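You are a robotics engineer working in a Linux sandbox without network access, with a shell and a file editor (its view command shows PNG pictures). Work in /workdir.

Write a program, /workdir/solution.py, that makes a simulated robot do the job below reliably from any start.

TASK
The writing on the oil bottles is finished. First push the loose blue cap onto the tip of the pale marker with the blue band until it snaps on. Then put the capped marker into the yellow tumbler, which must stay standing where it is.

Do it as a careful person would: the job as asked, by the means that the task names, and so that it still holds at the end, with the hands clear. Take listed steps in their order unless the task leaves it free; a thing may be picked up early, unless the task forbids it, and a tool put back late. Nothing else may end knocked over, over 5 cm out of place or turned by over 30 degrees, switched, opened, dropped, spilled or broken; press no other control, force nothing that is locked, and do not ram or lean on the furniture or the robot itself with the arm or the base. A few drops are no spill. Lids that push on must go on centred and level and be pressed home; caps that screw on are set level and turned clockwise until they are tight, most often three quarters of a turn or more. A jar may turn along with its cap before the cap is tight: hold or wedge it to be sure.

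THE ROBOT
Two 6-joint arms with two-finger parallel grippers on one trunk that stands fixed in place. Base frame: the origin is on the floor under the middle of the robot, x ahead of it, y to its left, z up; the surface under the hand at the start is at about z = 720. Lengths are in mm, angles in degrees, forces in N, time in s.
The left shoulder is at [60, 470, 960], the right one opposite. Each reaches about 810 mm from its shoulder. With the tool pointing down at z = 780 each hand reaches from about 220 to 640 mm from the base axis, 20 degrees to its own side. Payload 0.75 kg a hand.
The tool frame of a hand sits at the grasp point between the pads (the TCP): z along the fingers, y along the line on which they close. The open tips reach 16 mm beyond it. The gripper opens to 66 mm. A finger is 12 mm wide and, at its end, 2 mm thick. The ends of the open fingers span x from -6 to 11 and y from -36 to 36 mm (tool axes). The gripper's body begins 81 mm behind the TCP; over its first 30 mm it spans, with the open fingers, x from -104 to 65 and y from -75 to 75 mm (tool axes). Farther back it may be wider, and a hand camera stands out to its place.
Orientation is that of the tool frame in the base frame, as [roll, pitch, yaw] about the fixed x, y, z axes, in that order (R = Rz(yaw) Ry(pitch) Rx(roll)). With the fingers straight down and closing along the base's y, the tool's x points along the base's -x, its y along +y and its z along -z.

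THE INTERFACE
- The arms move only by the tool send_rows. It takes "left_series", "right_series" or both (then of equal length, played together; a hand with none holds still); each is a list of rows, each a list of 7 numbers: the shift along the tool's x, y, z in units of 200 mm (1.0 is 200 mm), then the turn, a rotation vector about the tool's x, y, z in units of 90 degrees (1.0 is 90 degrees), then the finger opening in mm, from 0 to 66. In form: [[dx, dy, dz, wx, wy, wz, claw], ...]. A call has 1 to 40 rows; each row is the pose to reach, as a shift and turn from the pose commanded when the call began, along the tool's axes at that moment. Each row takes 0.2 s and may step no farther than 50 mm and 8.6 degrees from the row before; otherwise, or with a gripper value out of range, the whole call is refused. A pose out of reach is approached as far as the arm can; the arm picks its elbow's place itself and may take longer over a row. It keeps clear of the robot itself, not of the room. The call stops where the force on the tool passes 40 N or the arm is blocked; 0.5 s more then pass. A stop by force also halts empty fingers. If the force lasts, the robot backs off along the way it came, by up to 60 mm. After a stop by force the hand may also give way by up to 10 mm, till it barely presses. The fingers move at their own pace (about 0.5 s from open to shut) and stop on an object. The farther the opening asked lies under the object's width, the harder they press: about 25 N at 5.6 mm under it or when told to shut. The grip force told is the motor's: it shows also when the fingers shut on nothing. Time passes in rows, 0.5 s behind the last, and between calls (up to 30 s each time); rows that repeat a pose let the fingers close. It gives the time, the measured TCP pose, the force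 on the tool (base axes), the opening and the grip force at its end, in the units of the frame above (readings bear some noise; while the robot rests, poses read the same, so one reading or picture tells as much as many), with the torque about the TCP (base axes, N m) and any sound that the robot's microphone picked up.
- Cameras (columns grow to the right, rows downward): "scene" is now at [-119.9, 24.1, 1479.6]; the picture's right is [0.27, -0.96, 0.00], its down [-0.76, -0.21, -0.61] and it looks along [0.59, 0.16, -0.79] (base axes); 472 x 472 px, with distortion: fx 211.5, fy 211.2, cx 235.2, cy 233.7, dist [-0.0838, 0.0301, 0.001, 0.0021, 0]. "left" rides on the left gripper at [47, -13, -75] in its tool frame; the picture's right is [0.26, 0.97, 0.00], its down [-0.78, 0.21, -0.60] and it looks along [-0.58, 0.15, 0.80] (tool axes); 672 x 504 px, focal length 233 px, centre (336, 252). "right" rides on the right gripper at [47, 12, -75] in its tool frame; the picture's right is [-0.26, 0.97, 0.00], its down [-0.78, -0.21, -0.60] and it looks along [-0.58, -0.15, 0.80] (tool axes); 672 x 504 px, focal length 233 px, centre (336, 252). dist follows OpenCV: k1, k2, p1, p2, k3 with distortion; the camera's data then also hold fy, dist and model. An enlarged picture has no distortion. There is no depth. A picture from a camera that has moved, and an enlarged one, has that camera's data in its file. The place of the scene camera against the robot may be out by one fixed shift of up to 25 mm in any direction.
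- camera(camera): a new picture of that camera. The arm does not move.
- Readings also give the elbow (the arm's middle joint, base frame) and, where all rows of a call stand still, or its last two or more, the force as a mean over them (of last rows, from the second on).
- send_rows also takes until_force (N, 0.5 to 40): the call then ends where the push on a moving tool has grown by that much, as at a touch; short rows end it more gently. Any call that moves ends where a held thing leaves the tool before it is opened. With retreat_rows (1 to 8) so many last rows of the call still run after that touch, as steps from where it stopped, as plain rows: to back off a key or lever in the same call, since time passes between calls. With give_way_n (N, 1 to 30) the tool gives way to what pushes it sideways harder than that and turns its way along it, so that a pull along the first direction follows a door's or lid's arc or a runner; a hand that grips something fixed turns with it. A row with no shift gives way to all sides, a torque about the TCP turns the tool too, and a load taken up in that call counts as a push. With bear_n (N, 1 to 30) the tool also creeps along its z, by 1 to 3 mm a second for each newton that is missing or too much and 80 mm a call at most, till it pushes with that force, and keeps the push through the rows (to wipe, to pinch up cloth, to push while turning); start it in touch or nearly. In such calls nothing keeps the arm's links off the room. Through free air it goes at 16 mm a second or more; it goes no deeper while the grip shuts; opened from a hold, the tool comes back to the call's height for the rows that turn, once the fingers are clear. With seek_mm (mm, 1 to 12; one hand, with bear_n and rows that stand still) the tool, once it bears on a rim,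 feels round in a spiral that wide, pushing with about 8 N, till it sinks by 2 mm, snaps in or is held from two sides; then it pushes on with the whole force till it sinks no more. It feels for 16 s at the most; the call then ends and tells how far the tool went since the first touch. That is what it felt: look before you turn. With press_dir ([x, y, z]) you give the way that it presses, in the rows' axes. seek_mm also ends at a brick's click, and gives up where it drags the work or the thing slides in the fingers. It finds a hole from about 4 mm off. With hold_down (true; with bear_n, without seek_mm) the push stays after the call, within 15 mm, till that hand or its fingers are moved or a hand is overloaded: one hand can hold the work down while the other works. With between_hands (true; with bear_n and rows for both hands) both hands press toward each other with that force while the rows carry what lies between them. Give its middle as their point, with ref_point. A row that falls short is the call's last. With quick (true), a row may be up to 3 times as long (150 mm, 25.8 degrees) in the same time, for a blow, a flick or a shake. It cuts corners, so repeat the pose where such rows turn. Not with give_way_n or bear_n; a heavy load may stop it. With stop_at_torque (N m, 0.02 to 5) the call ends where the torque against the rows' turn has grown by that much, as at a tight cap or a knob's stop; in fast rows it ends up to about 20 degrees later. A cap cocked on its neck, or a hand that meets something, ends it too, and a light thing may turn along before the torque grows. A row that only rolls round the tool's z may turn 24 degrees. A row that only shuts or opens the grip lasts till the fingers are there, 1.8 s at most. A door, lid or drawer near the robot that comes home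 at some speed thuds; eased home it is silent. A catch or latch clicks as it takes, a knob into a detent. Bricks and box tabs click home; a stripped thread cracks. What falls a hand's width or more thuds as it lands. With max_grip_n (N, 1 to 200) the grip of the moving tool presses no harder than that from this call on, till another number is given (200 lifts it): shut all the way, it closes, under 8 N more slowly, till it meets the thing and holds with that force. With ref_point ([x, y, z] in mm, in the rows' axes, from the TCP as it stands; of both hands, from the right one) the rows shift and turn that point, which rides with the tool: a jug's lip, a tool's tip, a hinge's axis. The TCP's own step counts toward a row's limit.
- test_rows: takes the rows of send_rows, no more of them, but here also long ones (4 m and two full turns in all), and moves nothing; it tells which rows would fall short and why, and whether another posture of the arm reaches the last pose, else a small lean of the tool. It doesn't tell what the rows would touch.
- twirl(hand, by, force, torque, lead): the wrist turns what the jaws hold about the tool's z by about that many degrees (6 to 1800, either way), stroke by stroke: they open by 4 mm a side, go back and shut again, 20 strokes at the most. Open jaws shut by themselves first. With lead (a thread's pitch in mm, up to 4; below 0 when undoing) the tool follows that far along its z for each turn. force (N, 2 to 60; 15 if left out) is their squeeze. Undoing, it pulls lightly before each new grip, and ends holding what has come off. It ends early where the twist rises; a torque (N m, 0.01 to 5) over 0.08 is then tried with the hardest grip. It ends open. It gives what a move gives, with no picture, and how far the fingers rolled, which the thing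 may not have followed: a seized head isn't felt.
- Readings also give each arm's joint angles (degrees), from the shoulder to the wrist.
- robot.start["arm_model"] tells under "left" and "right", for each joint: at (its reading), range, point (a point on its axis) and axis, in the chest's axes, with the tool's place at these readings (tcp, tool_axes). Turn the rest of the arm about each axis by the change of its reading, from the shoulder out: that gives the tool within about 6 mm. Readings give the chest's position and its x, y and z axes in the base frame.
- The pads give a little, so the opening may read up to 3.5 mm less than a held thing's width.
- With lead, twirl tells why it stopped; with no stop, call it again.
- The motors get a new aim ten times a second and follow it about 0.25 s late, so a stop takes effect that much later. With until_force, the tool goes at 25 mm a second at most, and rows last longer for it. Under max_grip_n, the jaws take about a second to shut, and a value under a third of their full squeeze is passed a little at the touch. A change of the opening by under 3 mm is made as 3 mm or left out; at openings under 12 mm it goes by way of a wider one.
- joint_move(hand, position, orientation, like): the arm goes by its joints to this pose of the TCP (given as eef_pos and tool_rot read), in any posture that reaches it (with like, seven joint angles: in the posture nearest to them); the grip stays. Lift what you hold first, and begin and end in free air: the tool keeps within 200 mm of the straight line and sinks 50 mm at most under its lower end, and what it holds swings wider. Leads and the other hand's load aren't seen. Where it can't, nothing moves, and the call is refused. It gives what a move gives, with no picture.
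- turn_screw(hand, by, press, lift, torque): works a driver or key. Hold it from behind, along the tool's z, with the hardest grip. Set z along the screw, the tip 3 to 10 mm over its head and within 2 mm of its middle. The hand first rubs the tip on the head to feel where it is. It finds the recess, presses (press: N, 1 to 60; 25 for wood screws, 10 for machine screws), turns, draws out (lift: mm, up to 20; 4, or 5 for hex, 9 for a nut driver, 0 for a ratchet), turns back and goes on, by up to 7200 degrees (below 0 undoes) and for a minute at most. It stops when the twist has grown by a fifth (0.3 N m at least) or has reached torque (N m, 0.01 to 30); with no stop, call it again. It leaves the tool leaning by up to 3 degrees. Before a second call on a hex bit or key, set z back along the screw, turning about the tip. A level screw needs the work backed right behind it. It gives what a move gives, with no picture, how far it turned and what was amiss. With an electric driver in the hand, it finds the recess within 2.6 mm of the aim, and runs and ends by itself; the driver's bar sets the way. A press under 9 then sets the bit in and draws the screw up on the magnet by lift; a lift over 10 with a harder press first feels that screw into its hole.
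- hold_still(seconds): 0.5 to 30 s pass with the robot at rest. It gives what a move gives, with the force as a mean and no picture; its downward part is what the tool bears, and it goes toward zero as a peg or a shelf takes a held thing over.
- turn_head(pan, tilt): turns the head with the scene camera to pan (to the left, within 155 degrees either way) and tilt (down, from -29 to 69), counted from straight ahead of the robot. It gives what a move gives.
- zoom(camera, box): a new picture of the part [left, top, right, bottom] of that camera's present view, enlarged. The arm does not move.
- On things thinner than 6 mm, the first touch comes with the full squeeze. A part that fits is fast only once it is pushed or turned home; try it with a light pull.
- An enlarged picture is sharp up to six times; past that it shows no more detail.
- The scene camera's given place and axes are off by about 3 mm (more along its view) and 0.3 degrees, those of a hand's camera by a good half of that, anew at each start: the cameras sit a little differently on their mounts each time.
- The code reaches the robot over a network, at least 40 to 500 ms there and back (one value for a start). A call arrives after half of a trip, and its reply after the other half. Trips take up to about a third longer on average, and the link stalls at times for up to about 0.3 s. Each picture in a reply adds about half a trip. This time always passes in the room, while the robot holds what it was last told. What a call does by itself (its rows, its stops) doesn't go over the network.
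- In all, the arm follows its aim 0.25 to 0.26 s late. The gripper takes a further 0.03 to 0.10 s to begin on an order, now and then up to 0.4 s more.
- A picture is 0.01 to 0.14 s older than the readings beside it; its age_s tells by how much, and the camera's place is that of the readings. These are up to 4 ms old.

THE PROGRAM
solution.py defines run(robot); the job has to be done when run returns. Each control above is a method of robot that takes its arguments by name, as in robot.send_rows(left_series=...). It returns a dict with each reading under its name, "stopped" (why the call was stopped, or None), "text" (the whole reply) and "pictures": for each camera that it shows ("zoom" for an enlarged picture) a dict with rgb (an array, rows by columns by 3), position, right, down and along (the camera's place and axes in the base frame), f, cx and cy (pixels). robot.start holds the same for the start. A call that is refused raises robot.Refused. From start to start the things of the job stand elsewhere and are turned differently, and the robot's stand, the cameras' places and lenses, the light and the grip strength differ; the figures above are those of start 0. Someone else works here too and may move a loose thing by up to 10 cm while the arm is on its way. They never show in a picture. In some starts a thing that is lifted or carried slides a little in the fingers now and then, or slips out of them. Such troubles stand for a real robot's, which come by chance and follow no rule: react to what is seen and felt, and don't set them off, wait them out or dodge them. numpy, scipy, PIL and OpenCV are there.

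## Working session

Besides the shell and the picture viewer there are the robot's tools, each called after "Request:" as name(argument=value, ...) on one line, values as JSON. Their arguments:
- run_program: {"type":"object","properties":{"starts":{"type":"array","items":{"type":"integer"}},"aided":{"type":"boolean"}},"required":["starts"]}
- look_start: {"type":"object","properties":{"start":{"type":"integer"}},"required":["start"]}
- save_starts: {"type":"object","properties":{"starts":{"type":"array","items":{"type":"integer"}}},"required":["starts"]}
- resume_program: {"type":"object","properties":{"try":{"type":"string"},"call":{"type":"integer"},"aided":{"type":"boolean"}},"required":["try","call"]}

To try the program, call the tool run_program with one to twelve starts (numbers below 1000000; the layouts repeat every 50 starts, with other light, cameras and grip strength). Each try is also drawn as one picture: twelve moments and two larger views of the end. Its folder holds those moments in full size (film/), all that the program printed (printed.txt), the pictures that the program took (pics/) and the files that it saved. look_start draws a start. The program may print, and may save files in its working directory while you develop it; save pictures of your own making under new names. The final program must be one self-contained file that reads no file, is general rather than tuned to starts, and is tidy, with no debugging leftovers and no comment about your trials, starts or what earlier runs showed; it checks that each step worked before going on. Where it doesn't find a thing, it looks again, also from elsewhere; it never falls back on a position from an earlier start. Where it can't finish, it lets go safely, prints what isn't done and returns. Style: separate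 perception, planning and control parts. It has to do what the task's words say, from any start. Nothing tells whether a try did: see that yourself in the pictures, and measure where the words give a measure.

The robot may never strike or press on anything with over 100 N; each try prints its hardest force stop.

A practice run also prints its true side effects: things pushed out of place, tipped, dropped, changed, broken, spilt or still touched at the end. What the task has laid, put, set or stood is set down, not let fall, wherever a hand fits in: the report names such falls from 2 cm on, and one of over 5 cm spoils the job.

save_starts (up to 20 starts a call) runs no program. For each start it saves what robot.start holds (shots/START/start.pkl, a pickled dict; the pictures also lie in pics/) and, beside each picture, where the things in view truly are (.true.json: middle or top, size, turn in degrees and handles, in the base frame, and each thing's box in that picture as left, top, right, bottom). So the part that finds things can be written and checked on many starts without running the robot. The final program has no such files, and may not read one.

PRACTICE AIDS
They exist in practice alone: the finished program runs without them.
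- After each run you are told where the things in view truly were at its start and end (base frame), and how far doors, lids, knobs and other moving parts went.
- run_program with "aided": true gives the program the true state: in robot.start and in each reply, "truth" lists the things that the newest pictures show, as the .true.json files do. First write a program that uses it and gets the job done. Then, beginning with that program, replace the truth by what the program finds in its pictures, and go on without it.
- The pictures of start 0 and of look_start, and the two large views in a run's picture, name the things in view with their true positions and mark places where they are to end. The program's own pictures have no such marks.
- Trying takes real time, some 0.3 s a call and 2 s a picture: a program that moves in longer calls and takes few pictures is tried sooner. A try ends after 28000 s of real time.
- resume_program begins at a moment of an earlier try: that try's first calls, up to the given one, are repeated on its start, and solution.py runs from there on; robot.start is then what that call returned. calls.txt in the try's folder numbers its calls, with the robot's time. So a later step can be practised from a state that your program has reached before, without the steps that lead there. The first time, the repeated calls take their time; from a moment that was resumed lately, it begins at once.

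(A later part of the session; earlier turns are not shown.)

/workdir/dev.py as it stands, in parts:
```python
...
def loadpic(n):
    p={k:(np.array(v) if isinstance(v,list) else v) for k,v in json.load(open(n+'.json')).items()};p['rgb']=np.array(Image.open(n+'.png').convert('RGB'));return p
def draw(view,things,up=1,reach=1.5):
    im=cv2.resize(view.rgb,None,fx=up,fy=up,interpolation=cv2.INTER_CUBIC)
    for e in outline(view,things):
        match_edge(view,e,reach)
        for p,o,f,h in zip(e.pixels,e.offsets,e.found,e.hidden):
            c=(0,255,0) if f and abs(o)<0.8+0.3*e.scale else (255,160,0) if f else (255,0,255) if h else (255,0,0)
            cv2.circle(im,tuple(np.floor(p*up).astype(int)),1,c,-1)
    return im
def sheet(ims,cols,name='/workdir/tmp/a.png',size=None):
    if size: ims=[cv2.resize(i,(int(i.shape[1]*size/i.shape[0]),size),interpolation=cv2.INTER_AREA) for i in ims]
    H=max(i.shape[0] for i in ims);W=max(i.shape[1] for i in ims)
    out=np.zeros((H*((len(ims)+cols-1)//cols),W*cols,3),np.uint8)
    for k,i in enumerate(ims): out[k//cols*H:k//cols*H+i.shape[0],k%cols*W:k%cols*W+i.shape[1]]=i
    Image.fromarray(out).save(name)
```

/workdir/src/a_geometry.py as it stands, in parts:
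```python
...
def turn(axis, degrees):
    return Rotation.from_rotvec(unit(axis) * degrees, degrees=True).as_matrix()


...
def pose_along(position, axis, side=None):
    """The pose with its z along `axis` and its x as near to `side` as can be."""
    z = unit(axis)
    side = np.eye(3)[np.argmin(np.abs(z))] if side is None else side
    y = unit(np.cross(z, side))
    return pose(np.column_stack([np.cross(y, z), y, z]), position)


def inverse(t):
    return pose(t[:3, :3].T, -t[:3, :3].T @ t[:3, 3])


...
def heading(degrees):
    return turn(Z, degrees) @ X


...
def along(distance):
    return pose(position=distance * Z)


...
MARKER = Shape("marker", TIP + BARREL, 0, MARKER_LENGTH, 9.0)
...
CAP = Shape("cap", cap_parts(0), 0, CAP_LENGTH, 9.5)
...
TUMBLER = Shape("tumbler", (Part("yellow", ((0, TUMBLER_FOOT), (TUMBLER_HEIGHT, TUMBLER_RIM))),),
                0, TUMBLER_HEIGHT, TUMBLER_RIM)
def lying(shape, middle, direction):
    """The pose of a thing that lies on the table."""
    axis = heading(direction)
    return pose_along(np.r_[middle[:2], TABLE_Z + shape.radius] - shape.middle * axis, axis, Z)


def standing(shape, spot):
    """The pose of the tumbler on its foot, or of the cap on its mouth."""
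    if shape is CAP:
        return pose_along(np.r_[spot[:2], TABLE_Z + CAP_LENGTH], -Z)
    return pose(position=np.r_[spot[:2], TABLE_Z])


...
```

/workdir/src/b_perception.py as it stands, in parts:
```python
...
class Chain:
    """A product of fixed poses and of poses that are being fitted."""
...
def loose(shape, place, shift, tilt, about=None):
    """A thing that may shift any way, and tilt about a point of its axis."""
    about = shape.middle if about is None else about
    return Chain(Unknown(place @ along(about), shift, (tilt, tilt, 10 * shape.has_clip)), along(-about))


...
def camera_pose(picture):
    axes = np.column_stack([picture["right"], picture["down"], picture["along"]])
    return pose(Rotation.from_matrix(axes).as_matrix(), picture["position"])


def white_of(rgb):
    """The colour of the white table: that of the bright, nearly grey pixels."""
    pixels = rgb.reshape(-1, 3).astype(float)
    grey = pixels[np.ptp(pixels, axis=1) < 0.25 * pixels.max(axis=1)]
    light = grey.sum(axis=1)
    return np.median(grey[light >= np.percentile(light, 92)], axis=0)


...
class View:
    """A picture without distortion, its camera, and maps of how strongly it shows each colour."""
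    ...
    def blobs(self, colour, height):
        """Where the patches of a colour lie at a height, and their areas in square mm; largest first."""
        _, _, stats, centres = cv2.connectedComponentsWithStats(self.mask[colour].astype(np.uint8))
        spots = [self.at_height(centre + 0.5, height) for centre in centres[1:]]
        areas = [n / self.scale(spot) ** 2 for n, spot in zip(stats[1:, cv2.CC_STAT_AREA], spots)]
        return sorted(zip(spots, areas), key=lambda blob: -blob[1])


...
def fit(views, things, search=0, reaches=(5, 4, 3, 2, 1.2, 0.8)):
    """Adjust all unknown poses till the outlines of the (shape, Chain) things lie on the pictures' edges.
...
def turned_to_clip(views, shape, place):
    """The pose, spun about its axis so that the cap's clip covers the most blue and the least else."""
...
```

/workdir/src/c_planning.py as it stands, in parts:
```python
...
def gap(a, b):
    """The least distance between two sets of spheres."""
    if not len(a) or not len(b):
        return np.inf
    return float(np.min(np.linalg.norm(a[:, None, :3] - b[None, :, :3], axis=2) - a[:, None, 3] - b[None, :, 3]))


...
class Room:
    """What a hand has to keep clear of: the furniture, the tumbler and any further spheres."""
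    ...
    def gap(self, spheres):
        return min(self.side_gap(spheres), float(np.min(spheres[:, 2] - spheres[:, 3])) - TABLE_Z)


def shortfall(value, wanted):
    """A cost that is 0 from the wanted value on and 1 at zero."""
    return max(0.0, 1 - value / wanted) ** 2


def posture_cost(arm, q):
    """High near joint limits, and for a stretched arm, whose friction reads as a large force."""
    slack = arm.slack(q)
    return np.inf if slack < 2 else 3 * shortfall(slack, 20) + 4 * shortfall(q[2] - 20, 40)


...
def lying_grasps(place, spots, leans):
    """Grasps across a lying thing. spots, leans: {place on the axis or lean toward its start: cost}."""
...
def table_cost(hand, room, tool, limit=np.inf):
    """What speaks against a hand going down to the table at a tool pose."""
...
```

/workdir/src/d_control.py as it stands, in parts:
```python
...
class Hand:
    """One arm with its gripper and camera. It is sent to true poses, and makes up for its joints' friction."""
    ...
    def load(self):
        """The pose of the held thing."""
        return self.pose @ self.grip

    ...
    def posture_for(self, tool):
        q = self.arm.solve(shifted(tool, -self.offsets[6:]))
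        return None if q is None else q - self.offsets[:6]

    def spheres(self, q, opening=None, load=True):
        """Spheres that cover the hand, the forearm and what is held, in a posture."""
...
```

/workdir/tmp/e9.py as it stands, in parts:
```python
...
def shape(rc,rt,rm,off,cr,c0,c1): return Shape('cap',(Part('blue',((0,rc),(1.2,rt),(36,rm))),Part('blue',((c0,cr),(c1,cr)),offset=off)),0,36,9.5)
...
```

```bash
cd /workdir; cat dev.py; cat tmp/e12.py; python - <<'E'
import pickle,numpy as np
np.set_printoptions(precision=1,suppress=True)
s=pickle.load(open('shots/0/start.pkl','rb'))
for k,v in s['arm_model']['left'].items(): print(k,np.array(v).tolist())
E
cat > show.py <<'E'
import sys,glob,numpy as np,cv2
from PIL import Image
# show.py cols height RUN:n1,n2 RUN:n ...   (fit pictures by number, or file patterns)
cols=int(sys.argv[1]);H=int(sys.argv[2])
fs=[]
for spec in sys.argv[3:]:
    r,items=spec.split(':'); a,b=r.split('_'); run=f'/workdir/runs/{a}_start{b}'
    for a in items.split(','):
        fs+=sorted(glob.glob(f'{run}/fit_{int(a):03d}_*')) if a.isdigit() else sorted(glob.glob(f'{run}/{a}'))
ims=[]
for f in fs:
    i=np.array(Image.open(f).convert('RGB'));i=cv2.resize(i,(int(i.shape[1]*H/i.shape[0]),H),interpolation=cv2.INTER_AREA)
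    cv2.putText(i,'/'.join(f.split('/')[3:])[:-4],(3,13),0,.45,(255,0,0));ims.append(i)
rows=[np.hstack(ims[k:k+cols]) for k in range(0,len(ims),cols)];W=max(r.shape[1] for r in rows)
Image.fromarray(np.vstack([np.pad(r,((0,0),(0,W-r.shape[1]),(0,0))) for r in rows])).save('/workdir/tmp/a.png')
E
python show.py 3 400 012_5:9 012_6:13,11 012_11:9,10,6 012_3:21 012_10:10,11
```

```text
import pickle,json,glob,sys
from PIL import Image
for f in ['a_geometry','b_perception','c_planning','d_control']: exec(open(f'/workdir/src/{f}.py').read())
np.set_printoptions(precision=2,suppress=True,linewidth=250)
def loadpic(n):
    p={k:(np.array(v) if isinstance(v,list) else v) for k,v in json.load(open(n+'.json')).items()};p['rgb']=np.array(Image.open(n+'.png').convert('RGB'));return p
def draw(view,things,up=1,reach=1.5):
    im=cv2.resize(view.rgb,None,fx=up,fy=up,interpolation=cv2.INTER_CUBIC)
    for e in outline(view,things):
        match_edge(view,e,reach)
        for p,o,f,h in zip(e.pixels,e.offsets,e.found,e.hidden):
            c=(0,255,0) if f and abs(o)<0.8+0.3*e.scale else (255,160,0) if f else (255,0,255) if h else (255,0,0)
            cv2.circle(im,tuple(np.floor(p*up).astype(int)),1,c,-1)
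    return im
def sheet(ims,cols,name='/workdir/tmp/a.png',size=None):
    if size: ims=[cv2.resize(i,(int(i.shape[1]*size/i.shape[0]),size),interpolation=cv2.INTER_AREA) for i in ims]
    H=max(i.shape[0] for i in ims);W=max(i.shape[1] for i in ims)
    out=np.zeros((H*((len(ims)+cols-1)//cols),W*cols,3),np.uint8)
    for k,i in enumerate(ims): out[k//cols*H:k//cols*H+i.shape[0],k%cols*W:k%cols*W+i.shape[1]]=i
    Image.fromarray(out).save(name)
exec(open('/workdir/dev.py').read())
import time
class Fake:
    def joint_move(s,**k): return s.start
for s in range(20):
    r=Fake();r.start=pickle.load(open(f'/workdir/shots/{s}/start.pkl','rb'));eye=r.start['pictures']['scene']['position']
    T={o['name']:np.array(o['centre']) for o in json.load(open(f'/workdir/shots/{s}/pics/000_scene.true.json'))['things']}
    L,R=Hand(r,'left'),Hand(r,'right')
    room=Room(standing(TUMBLER,T['yellow tumbler']))
    mk=lying(MARKER,T['blue marker'],88);cap=pose_along(T['blue marker cap']+[0,0,18],-Z,-Y)
    spots=[p+[x,0] for p in np.linspace(T['blue marker'][:2],T['blue marker cap'][:2],4) for x in (-45,0,45)]
    t=time.time()
    g,c=choose_grasp(L,room,mk,grasps_to_use(MARKER,mk));g2,c2=choose_grasp(R,room,cap,grasps_to_use(CAP,cap))
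    tool=mk@g.tool;lo=plan_lookout(L,room,tool);L.q=L.posture_for(lo);plan_route(L,room,backed_off(tool))
    print(s,T['yellow tumbler'][:2],'mk %.1f'%c,'s=%.0f'%g.tool[2,3],'cap %.1f'%c2,end=' ')
    L.q=L.posture_for(backed_off(tool));R.q=R.posture_for(cap@g2.tool);L.held,L.grip,R.held,R.grip=MARKER,inverse(g.tool),CAP,inverse(g2.tool);L.width=R.width=18
    a,b=plan_meeting([Role(L,L.grip),Role(R,R.grip@along(-SEATED),-66)],room,eye)
    n=len(plan_route(L,room,a));L.q=L.posture_for(a);R.q=R.posture_for(b);print(n,'meet',L.load[:3,3],L.load[:3,2].round(1),end=' ')
    L.held,R.held,R.grip=None,CAPPED,R.grip@along(-SEATED);L.q=L.posture_for(a@along(-55));L.width=40
    grip=plan_end_grip(L,room)
    b,a=plan_meeting([Role(R,R.grip),Role(L,grip,60)],room,eye)
    print('gap %.0f'%gap(R.spheres(R.posture_for(b)),L.spheres(L.q)),end=' ')
    R.q=R.posture_for(b);n=len(plan_route(L,Room(room.tumbler,R.spheres(R.q)),shifted(a,60*R.load[:3,2])))
    L.q=L.posture_for(a);L.held,L.grip,L.width=CAPPED,grip,18
    print('over',n,L.load[:3,3],L.load[:3,2].round(1),grip[:3,2].round(1),L.q.round(),end=' ')
    st=plan_stow(L,room);tl=shifted(st,room.tumbler[:3,3])@inverse(L.grip)
    rt=plan_route(L,room,shifted(tl,OVER_RIM*Z))
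    print('stow',tl[:3,2].round(1),rt[-1].round(),len(rt),'gap %.0f'%room.gap(L.spheres(L.posture_for(tl),30,load=False)),'%.1fs'%(time.time()-t))
at [40.76, 8.06, 0.01, 82.13, 0.01, 90.5, 40.65]
range [[-175.0, 175.0], [-104.0, 70.0], [0.0, 0.0], [2.0, 178.0], [-175.0, 175.0], [-105.0, 126.0], [-175.0, 175.0]]
point [[60.0, 470.0, -48.0], [60.0, 470.0, 0.0], [60.0, 470.0, 0.0], [136.5, 404.0, 288.7], [288.0, 273.4, 288.0], [363.8, 208.2, 287.7], [362.8, 209.0, 182.9]]
axis [[0.0, 0.0, -1.0], [0.6529, 0.7574, 0.0], [0.0, 0.0, 0.0], [0.6529, 0.7574, 0.0], [-0.7574, 0.6529, 0.0034], [0.6529, 0.7574, -0.0001], [0.0093, -0.0079, 0.9999]]
slides [False, False, False, False, False, False, False]
tcp [362.0, 209.7, 87.9]
tool_axes [[-1.0, 0.0011, 0.0085], [0.0012, 1.0, 0.0078], [-0.0085, 0.0079, -0.9999]]
```

View /workdir/tmp/a.png

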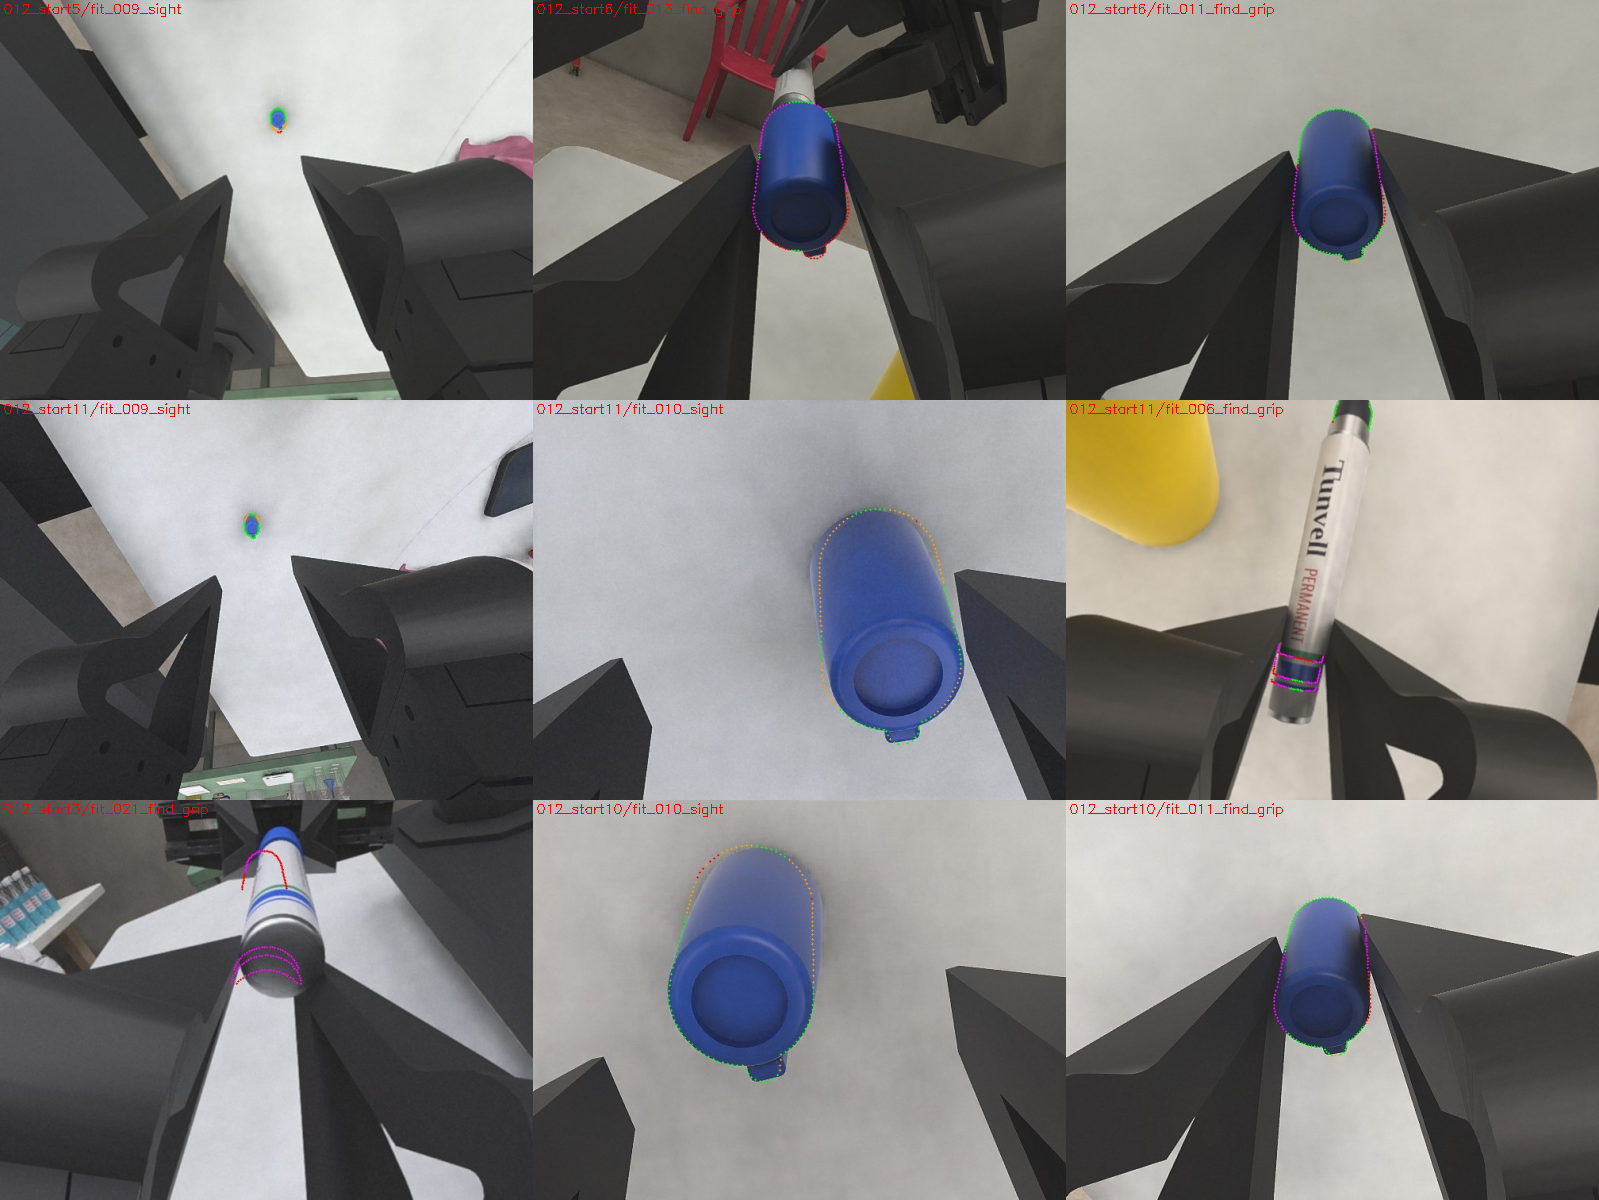

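```bash
cd /workdir; python show.py 1 420 012_3:16,19,20 012_10:14; ls runs/012_start11/pics | tail -5; cp runs/012_start11/pics/$(ls runs/012_start11/pics | grep png | tail -1) tmp/b.png
```

```text
027_zoom.png
028_zoom.json
028_zoom.png
030_zoom.json
030_zoom.png
```

View /workdir/tmp/a.png

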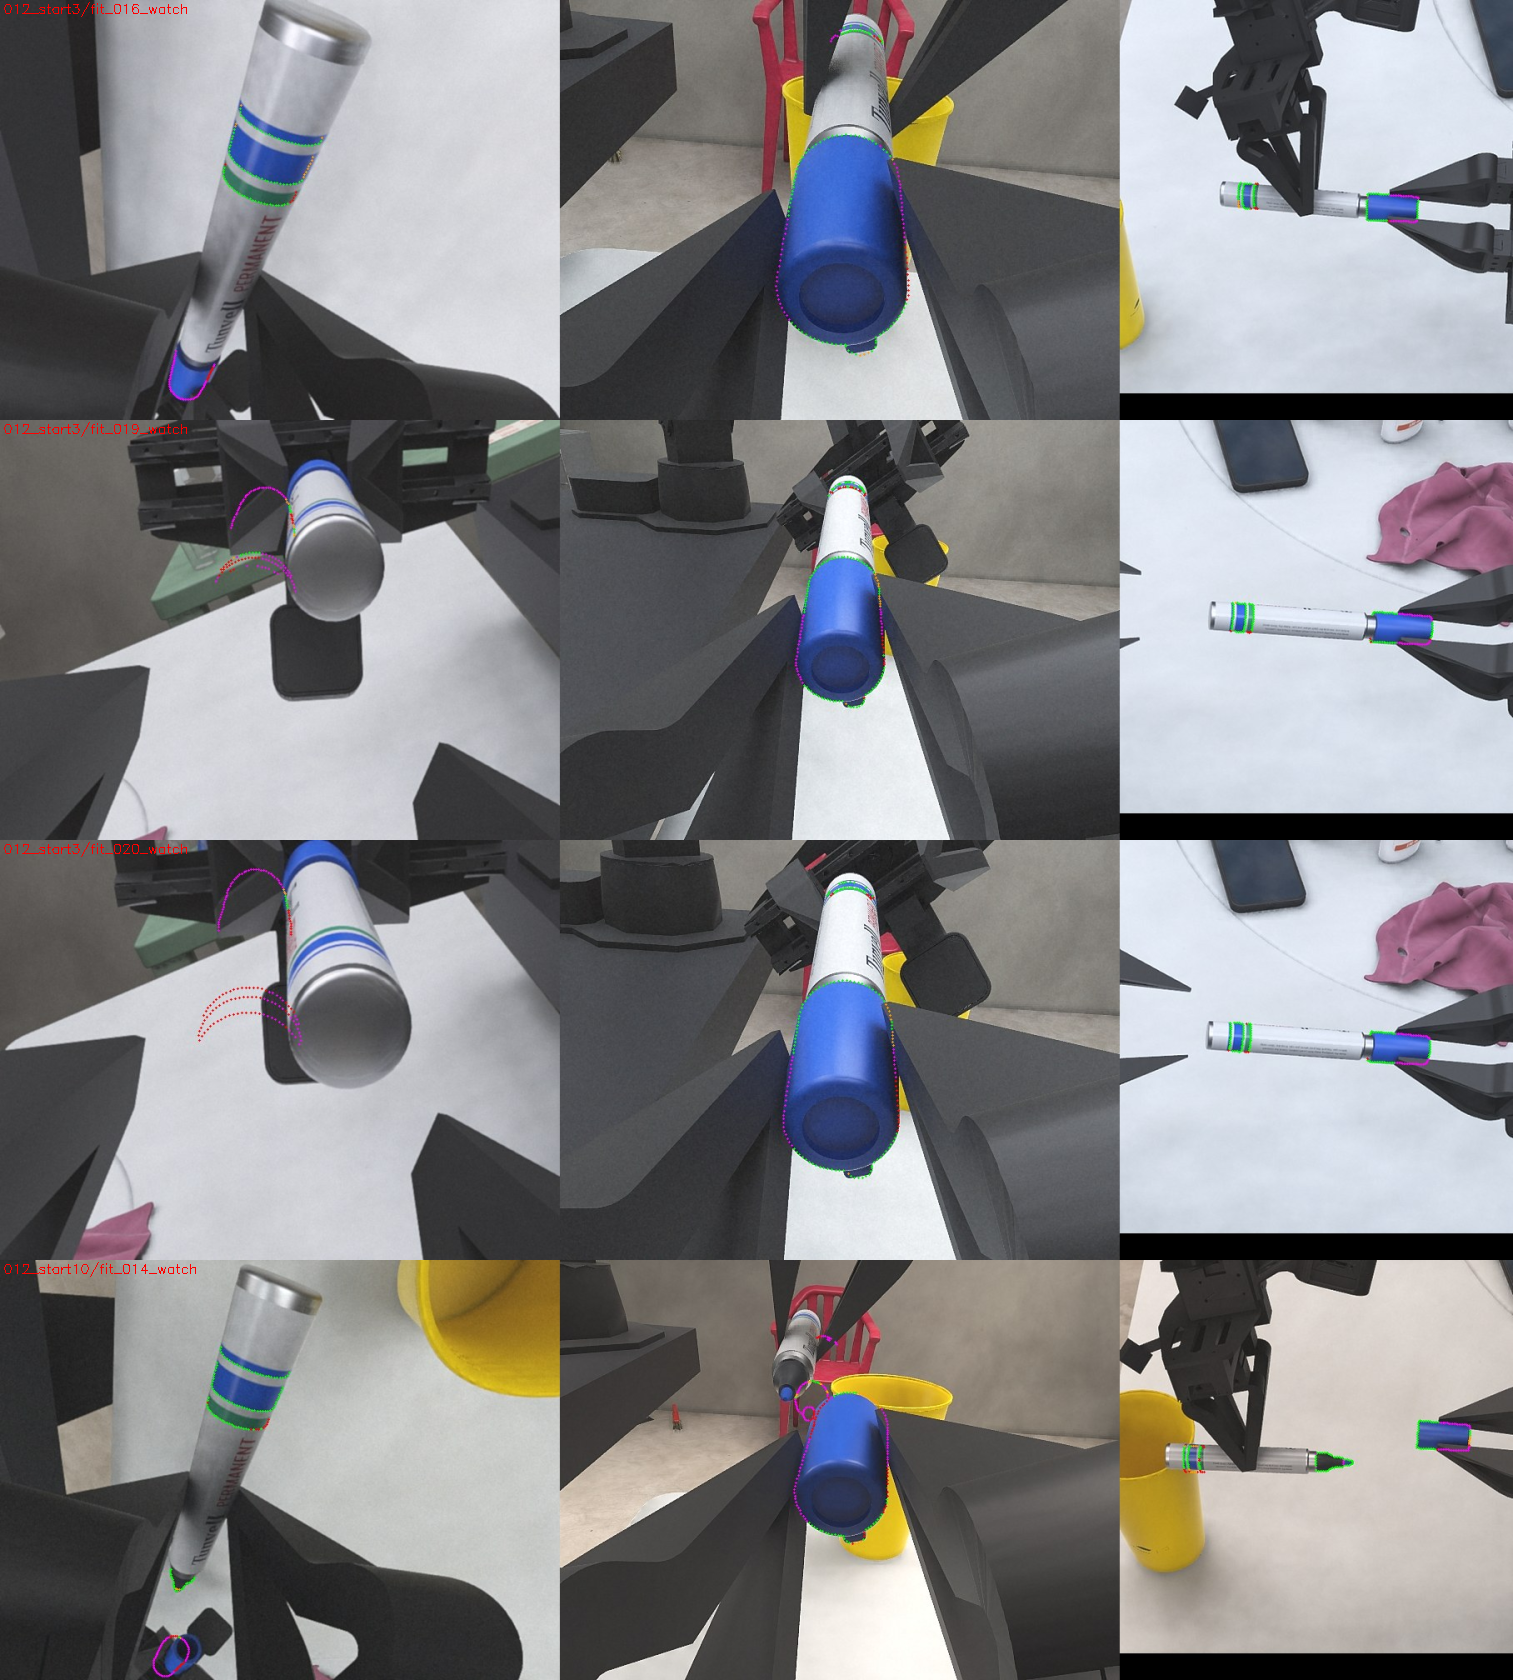

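View /workdir/tmp/b.png

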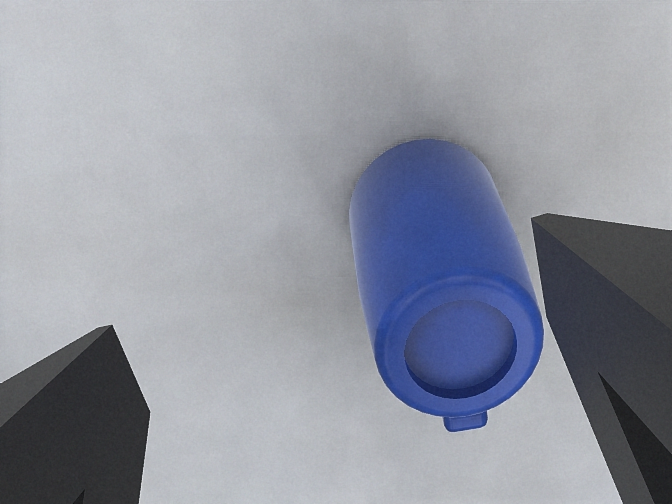

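```bash
cd /workdir; cat > tmp/e13.py <<'E'
exec(open('/workdir/dev.py').read())
ims=[]
for run,n,pos in (('012_start11','030',(381.5,-108.2)),('012_start10',None,None),('012_start6',None,None),('012_start1',None,None)):
    st=pickle.load(open(f'runs/{run}/start.pkl','rb'))
    fs=sorted(glob.glob(f'runs/{run}/pics/*zoom.png'))
    log=pickle.load(open(f'runs/{run}/log.pkl','rb'))
    zs=[l for l in log if l['name']=='zoom']
    k=[i for i,l in enumerate(zs) if l['args']['camera']=='right'][1]
    p=loadpic(fs[k][:-4]);print(fs[k],p['f'])
    v=View(p,white_of(st['pictures']['right']['rgb']),Chain(camera_pose(p)))
    spot=v.blobs('blue',738)[0][0]
    pl=standing(CAP,spot)
    for it in range(2):
        ch=loose(CAP,pl,15,10);q=fit([v],[(CAP,ch)],search=10);pl=turned_to_clip([v],CAP,ch.pose)
    ch=loose(CAP,pl,15,10);q=fit([v],[(CAP,ch)]);pl=ch.pose
    print(q,pl[:3,3],pl[:3,2]*57.3)
    ims.append(draw(v,[(CAP,pl)]))
sheet(ims,2)
E
python tmp/e13.py
```

```text
runs/012_start11/pics/030_zoom.png 1078.1
Quality(agree=array([[123.]]), differ=array([[3.]])) [ 387.55 -124.24  758.51] [ -3.58  -0.48 -57.19]
runs/012_start10/pics/029_zoom.png 1075.6
Quality(agree=array([[101.]]), differ=array([[17.]])) [ 388.02 -111.1   757.81] [  1.83  -0.29 -57.27]
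runs/012_start6/pics/027_zoom.png 1042.2
Quality(agree=array([[113.]]), differ=array([[11.]])) [ 390.41 -114.77  754.74] [  1.21  -2.35 -57.24]
runs/012_start1/pics/030_zoom.png 1106.1
Quality(agree=array([[111.]]), differ=array([[9.]])) [390.48 -68.25 751.77] [  1.27  -0.43 -57.28]
```

View /workdir/tmp/a.png

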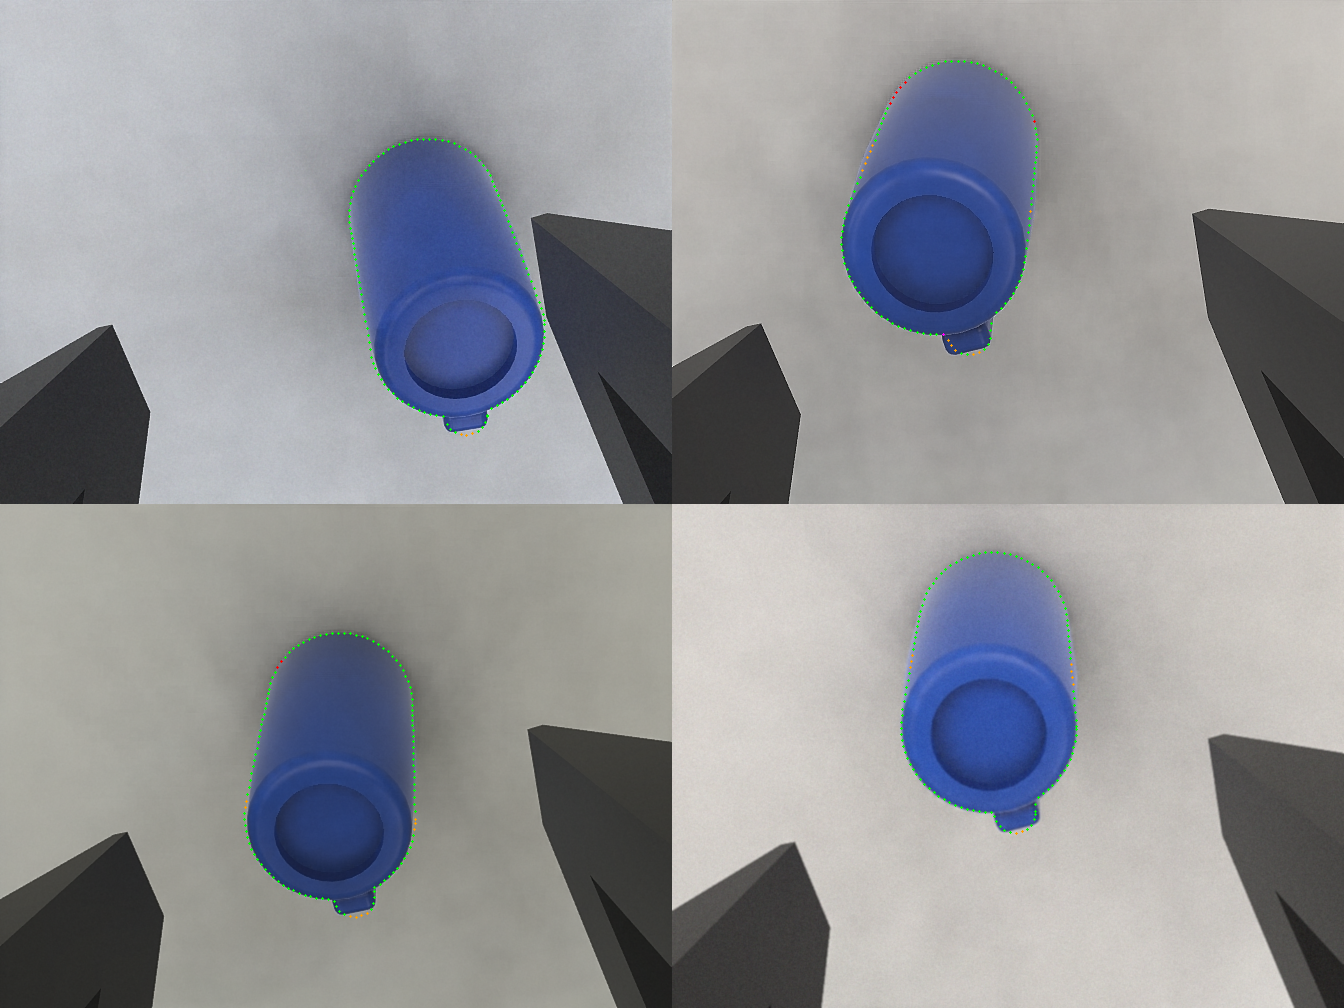

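```bash
cd /workdir; cp -r src src_v1; cat > tmp/e14.py <<'E'
exec(open('/workdir/dev.py').read())
import time
class Fake:
    def joint_move(s,**k): return s.start
def setup(s):
    r=Fake();r.start=pickle.load(open(f'/workdir/shots/{s}/start.pkl','rb'));eye=r.start['pictures']['scene']['position']
    T={o['name']:np.array(o['centre']) for o in json.load(open(f'/workdir/shots/{s}/pics/000_scene.true.json'))['things']}
    return r,eye,T,Hand(r,'left'),Hand(r,'right'),Room(standing(TUMBLER,T['yellow tumbler']))
if __name__=='__main__':
  for s in (0,8,6,4):
    r,eye,T,L,R,room=setup(s)
    mk=lying(MARKER,T['blue marker'],88)
    print(s,T['yellow tumbler'],T['blue marker'],eye,r.start['left_eef_pos'],r.start['right_eef_pos'])
    for sp,lean,side in itertools.product((46,56,66),(0,-15,-30),(1,-1)):
        g=[g for g in lying_grasps(mk,{sp:0},{lean:0})][(side+1)//2]
        pick=table_cost(L,room,mk@g.tool)
        grip=inverse(g.tool);best=(np.inf,)
        for y,(tilt,way),roll in itertools.product((-120,-60,0),((0,0),(10,-90),(10,-45)),range(0,360,15)):
            up=turn(np.cross(Z,heading(way)),tilt)@Z
            m=pose_along([T['blue marker'][0]-20,y,720],-up,heading(roll))@along(-130)
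            q=L.posture_for(m@g.tool);c=posture_cost(L.arm,q)
            if np.isinf(c): continue
            cl=room.gap(L.spheres(q,18,load=False))
            if cl<10: continue
            c+=3*shortfall(cl,35)+tilt/20
            if c<best[0]: best=(round(c,2),y,tilt,way,q.round(),round(cl),(m@g.tool)[:3,2].round(1))
        print('  ',sp,lean,side,'pick %.1f'%pick,best)
E
python tmp/e14.py
```

```text
0 [386. 231. 791.] [352.  59. 729.] [-119.9   24.1 1479.6] [362.0, 209.7, 1047.7] [285.9, -48.8, 1046.2]
   46 0 1 pick 0.0 (0.86, -120, 10, -45, array([ -60.,   56.,   87., -158.,   46.,  162.]), 34, array([ 0.2, -1. , -0.1]))
   46 0 -1 pick 0.1 (inf,)
   46 -15 1 pick 0.9 (0.13, -120, 0, 0, array([ -55.,   54.,   85., -128.,   45.,  148.]), 48, array([-0. , -1. , -0.3]))
   46 -15 -1 pick 0.8 (0.75, -60, 10, -90, array([ -52.,   46.,   95., -118.,   39.,  -38.]), 25, array([-0. , -0.9, -0.4]))
   46 -30 1 pick inf (0.0, -120, 0, 0, array([ -56.,   49.,   82., -102.,   29.,  123.]), 61, array([-0. , -0.9, -0.5]))
   46 -30 -1 pick inf (0.0, -120, 0, 0, array([ -56.,   50.,   83., -103.,   30.,  -56.]), 40, array([-0. , -0.9, -0.5]))
   56 0 1 pick 0.0 (1.17, -60, 10, -90, array([ -51.,   54.,   95., -132.,   57.,  157.]), 20, array([-0. , -1. , -0.2]))
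   56 0 -1 pick 1.2 (inf,)
   56 -15 1 pick 0.5 (0.24, -120, 0, 0, array([ -55.,   56.,   85., -129.,   45.,  149.]), 38, array([-0. , -1. , -0.3]))
   56 -15 -1 pick 0.4 (1.47, -60, 10, -90, array([ -52.,   48.,   95., -119.,   39.,  -36.]), 15, array([-0. , -0.9, -0.4]))
   56 -30 1 pick inf (0.0, -120, 0, 0, array([ -56.,   51.,   82., -104.,   30.,  125.]), 61, array([-0. , -0.9, -0.5]))
   56 -30 -1 pick inf (0.07, -60, 0, 0, array([-48.,  49.,  86., -89.,  47., -54.]), 30, array([-0.2, -0.8, -0.5]))
   66 0 1 pick 0.0 (1.46, -60, 10, -90, array([ -51.,   56.,   94., -133.,   58.,  158.]), 18, array([-0. , -1. , -0.2]))
   66 0 -1 pick 3.9 (inf,)
   66 -15 1 pick 0.3 (0.5, -60, 10, -90, array([ -52.,   49.,   95., -120.,   40.,  145.]), 39, array([-0. , -0.9, -0.4]))
   66 -15 -1 pick 0.2 (inf,)
   66 -30 1 pick inf (0.0, -60, 0, 0, array([-48.,  50.,  86., -89.,  47., 127.]), 36, array([-0.2, -0.8, -0.5]))
   66 -30 -1 pick inf (0.5, -60, 10, -90, array([-50.,  50.,  79., -71.,  43., -75.]), 44, array([-0.2, -0.7, -0.6]))
8 [389. 177. 791.] [302. 109. 729.] [-122.5   -3.8 1473.2] [303.9, 182.5, 1116.1] [283.8, -59.0, 1046.9]
   46 0 1 pick 2.0 (1.19, -60, 10, -45, array([ -55.,   52.,  101., -138.,   62.,  155.]), 19, array([-0. , -1. , -0.1]))
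   46 0 -1 pick inf (inf,)
   46 -15 1 pick 0.4 (0.29, -120, 0, 0, array([ -55.,   55.,   83., -111.,   52.,  140.]), 29, array([-0.2, -0.9, -0.3]))
   46 -15 -1 pick 1.9 (0.92, -120, 10, -90, array([-57.,  54.,  77., -97.,  44., -58.]), 24, array([-0.3, -0.9, -0.4]))
   46 -30 1 pick 0.9 (np.float64(0.0), -120, 0, 0, array([-57.,  50.,  81., -90.,  40., 119.]), 34, array([-0.2, -0.8, -0.5]))
   46 -30 -1 pick 0.8 (np.float64(0.0), -120, 0, 0, array([-57.,  50.,  81., -91.,  40., -60.]), 35, array([-0.2, -0.8, -0.5]))
   56 0 1 pick 5.5 (1.12, -60, 10, -45, array([ -55.,   54.,  101., -139.,   63.,  156.]), 20, array([-0. , -1. , -0.1]))
   56 0 -1 pick inf (inf,)
   56 -15 1 pick 0.3 (0.61, -120, 0, 0, array([ -55.,   57.,   82., -112.,   53.,  141.]), 24, array([-0.2, -0.9, -0.3]))
   56 -15 -1 pick 2.6 (1.76, -120, 10, -90, array([-57.,  55.,  77., -98.,  44., -56.]), 14, array([-0.3, -0.9, -0.4]))
   56 -30 1 pick 0.7 (np.float64(0.01), -120, 0, 0, array([-57.,  51.,  81., -91.,  40., 121.]), 34, array([-0.2, -0.8, -0.5]))
   56 -30 -1 pick 0.6 (0.09, -120, 0, 0, array([-57.,  51.,  81., -92.,  40., -58.]), 30, array([-0.2, -0.8, -0.5]))
   66 0 1 pick inf (2.01, -60, 10, -45, array([ -55.,   55.,  100., -139.,   64.,  157.]), 12, array([-0. , -1. , -0.1]))
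   66 0 -1 pick inf (inf,)
   66 -15 1 pick 0.4 (0.78, -120, 10, -90, array([-57.,  56.,  77., -98.,  44., 125.]), 38, array([-0.3, -0.9, -0.4]))
   66 -15 -1 pick 3.4 (inf,)
   66 -30 1 pick 0.5 (np.float64(0.05), -120, 0, 0, array([-57.,  53.,  80., -93.,  40., 122.]), 34, array([-0.2, -0.8, -0.5]))
   66 -30 -1 pick 0.6 (np.float64(0.5), -60, 10, -90, array([-55.,  46.,  89., -79.,  38., -68.]), 35, array([-0.2, -0.7, -0.6]))
6 [499.  30. 791.] [402.  59. 729.] [-126.9  -11.1 1469.4] [259.2, 131.4, 1108.9] [315.2, -161.3, 1076.6]
   46 0 1 pick inf (0.7, 0, 10, -45, array([ -45.,   50.,  104., -144.,   60.,  160.]), 34, array([ 0.2, -1. , -0.1]))
   46 0 -1 pick inf (inf,)
   46 -15 1 pick inf (0.24, -120, 0, 0, array([ -56.,   55.,   84., -148.,   37.,  159.]), 29, array([ 0.2, -0.9, -0.3]))
   46 -15 -1 pick inf (0.75, -60, 10, -45, array([-64.,  47.,  94., 143.,  29.,  25.]), 25, array([ 0.6, -0.6, -0.4]))
   46 -30 1 pick inf (0.0, 0, 0, 0, array([ -47.,   38.,  107., -130.,   32.,  150.]), 36, array([ 0.2, -0.8, -0.5]))
   46 -30 -1 pick inf (0.0, 0, 0, 0, array([ -47.,   39.,  107., -131.,   33.,  -29.]), 37, array([ 0.2, -0.8, -0.5]))
   56 0 1 pick inf (1.03, 0, 10, -45, array([ -45.,   52.,  104., -144.,   61.,  161.]), 25, array([ 0.2, -1. , -0.1]))
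   56 0 -1 pick inf (inf,)
   56 -15 1 pick inf (0.34, -120, 0, 0, array([ -56.,   56.,   83., -148.,   38.,  159.]), 30, array([ 0.2, -0.9, -0.3]))
   56 -15 -1 pick inf (1.47, -60, 10, -45, array([-64.,  48.,  94., 144.,  30.,  24.]), 15, array([ 0.6, -0.6, -0.4]))
   56 -30 1 pick inf (0.0, 0, 0, 0, array([ -47.,   40.,  107., -132.,   33.,  152.]), 36, array([ 0.2, -0.8, -0.5]))
   56 -30 -1 pick inf (0.07, 0, 0, 0, array([ -47.,   40.,  107., -132.,   34.,  -28.]), 30, array([ 0.2, -0.8, -0.5]))
   66 0 1 pick inf (1.47, 0, 10, -90, array([ -41.,   55.,   96., -123.,   63.,  156.]), 17, array([-0. , -1. , -0.2]))
   66 0 -1 pick inf (inf,)
   66 -15 1 pick inf (0.39, 0, 0, 0, array([ -40.,   51.,   99., -119.,   58.,  154.]), 23, array([-0. , -1. , -0.3]))
   66 -15 -1 pick inf (inf,)
   66 -30 1 pick inf (0.0, 0, 0, 0, array([ -47.,   42.,  106., -133.,   34.,  153.]), 37, array([ 0.2, -0.8, -0.5]))
   66 -30 -1 pick inf (0.5, -60, 10, -45, array([-68.,  50.,  80.,  77.,  31.,  80.]), 36, array([ 0.7, -0.4, -0.6]))
4 [519. 144. 791.] [402.  59. 729.] [-114.2   11.4 1483.4] [366.3, 202.6, 1047.3] [274.4, -92.3, 1100.6]
   46 0 1 pick 0.2 (0.53, 0, 10, -90, array([ -41.,   52.,   97., -122.,   61.,  154.]), 36, array([-0. , -1. , -0.2]))
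   46 0 -1 pick 0.2 (inf,)
   46 -15 1 pick inf (0.04, -60, 0, 0, array([ -45.,   52.,   90., -119.,   51.,  146.]), 48, array([-0. , -1. , -0.3]))
   46 -15 -1 pick inf (0.75, 0, 10, -90, array([ -42.,   45.,   98., -109.,   45.,  -39.]), 25, array([-0. , -0.9, -0.4]))
   46 -30 1 pick inf (0.0, -60, 0, 0, array([-47.,  47.,  87., -99.,  37., 125.]), 65, array([-0. , -0.9, -0.5]))
   46 -30 -1 pick inf (0.0, -60, 0, 0, array([-47.,  47.,  88., -99.,  37., -54.]), 40, array([-0. , -0.9, -0.5]))
   56 0 1 pick 0.1 (0.71, 0, 10, -90, array([ -41.,   53.,   97., -122.,   62.,  155.]), 28, array([-0. , -1. , -0.2]))
   56 0 -1 pick 0.1 (inf,)
   56 -15 1 pick 3.0 (0.11, -60, 0, 0, array([ -45.,   54.,   89., -120.,   51.,  147.]), 38, array([-0. , -1. , -0.3]))
   56 -15 -1 pick 2.6 (1.47, -60, 10, -45, array([-64.,  48.,  94., 144.,  30.,  24.]), 15, array([ 0.6, -0.6, -0.4]))
   56 -30 1 pick inf (0.0, -60, 0, 0, array([ -47.,   48.,   87., -100.,   37.,  127.]), 61, array([-0. , -0.9, -0.5]))
   56 -30 -1 pick inf (0.07, -60, 0, 0, array([ -47.,   49.,   87., -100.,   37.,  -52.]), 30, array([-0. , -0.9, -0.5]))
   66 0 1 pick 0.2 (1.39, 0, 10, -90, array([ -40.,   55.,   96., -123.,   63.,  156.]), 18, array([-0. , -1. , -0.2]))
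   66 0 -1 pick 0.4 (inf,)
   66 -15 1 pick 1.9 (0.14, 0, 0, 0, array([ -40.,   51.,   99., -119.,   58.,  154.]), 28, array([-0. , -1. , -0.3]))
   66 -15 -1 pick 1.6 (inf,)
   66 -30 1 pick inf (0.0, -60, 0, 0, array([ -47.,   50.,   87., -101.,   37.,  129.]), 55, array([-0. , -0.9, -0.5]))
   66 -30 -1 pick inf (0.5, -60, 10, -90, array([-50.,  49.,  80., -76.,  31., -77.]), 45, array([-0. , -0.8, -0.6]))
```

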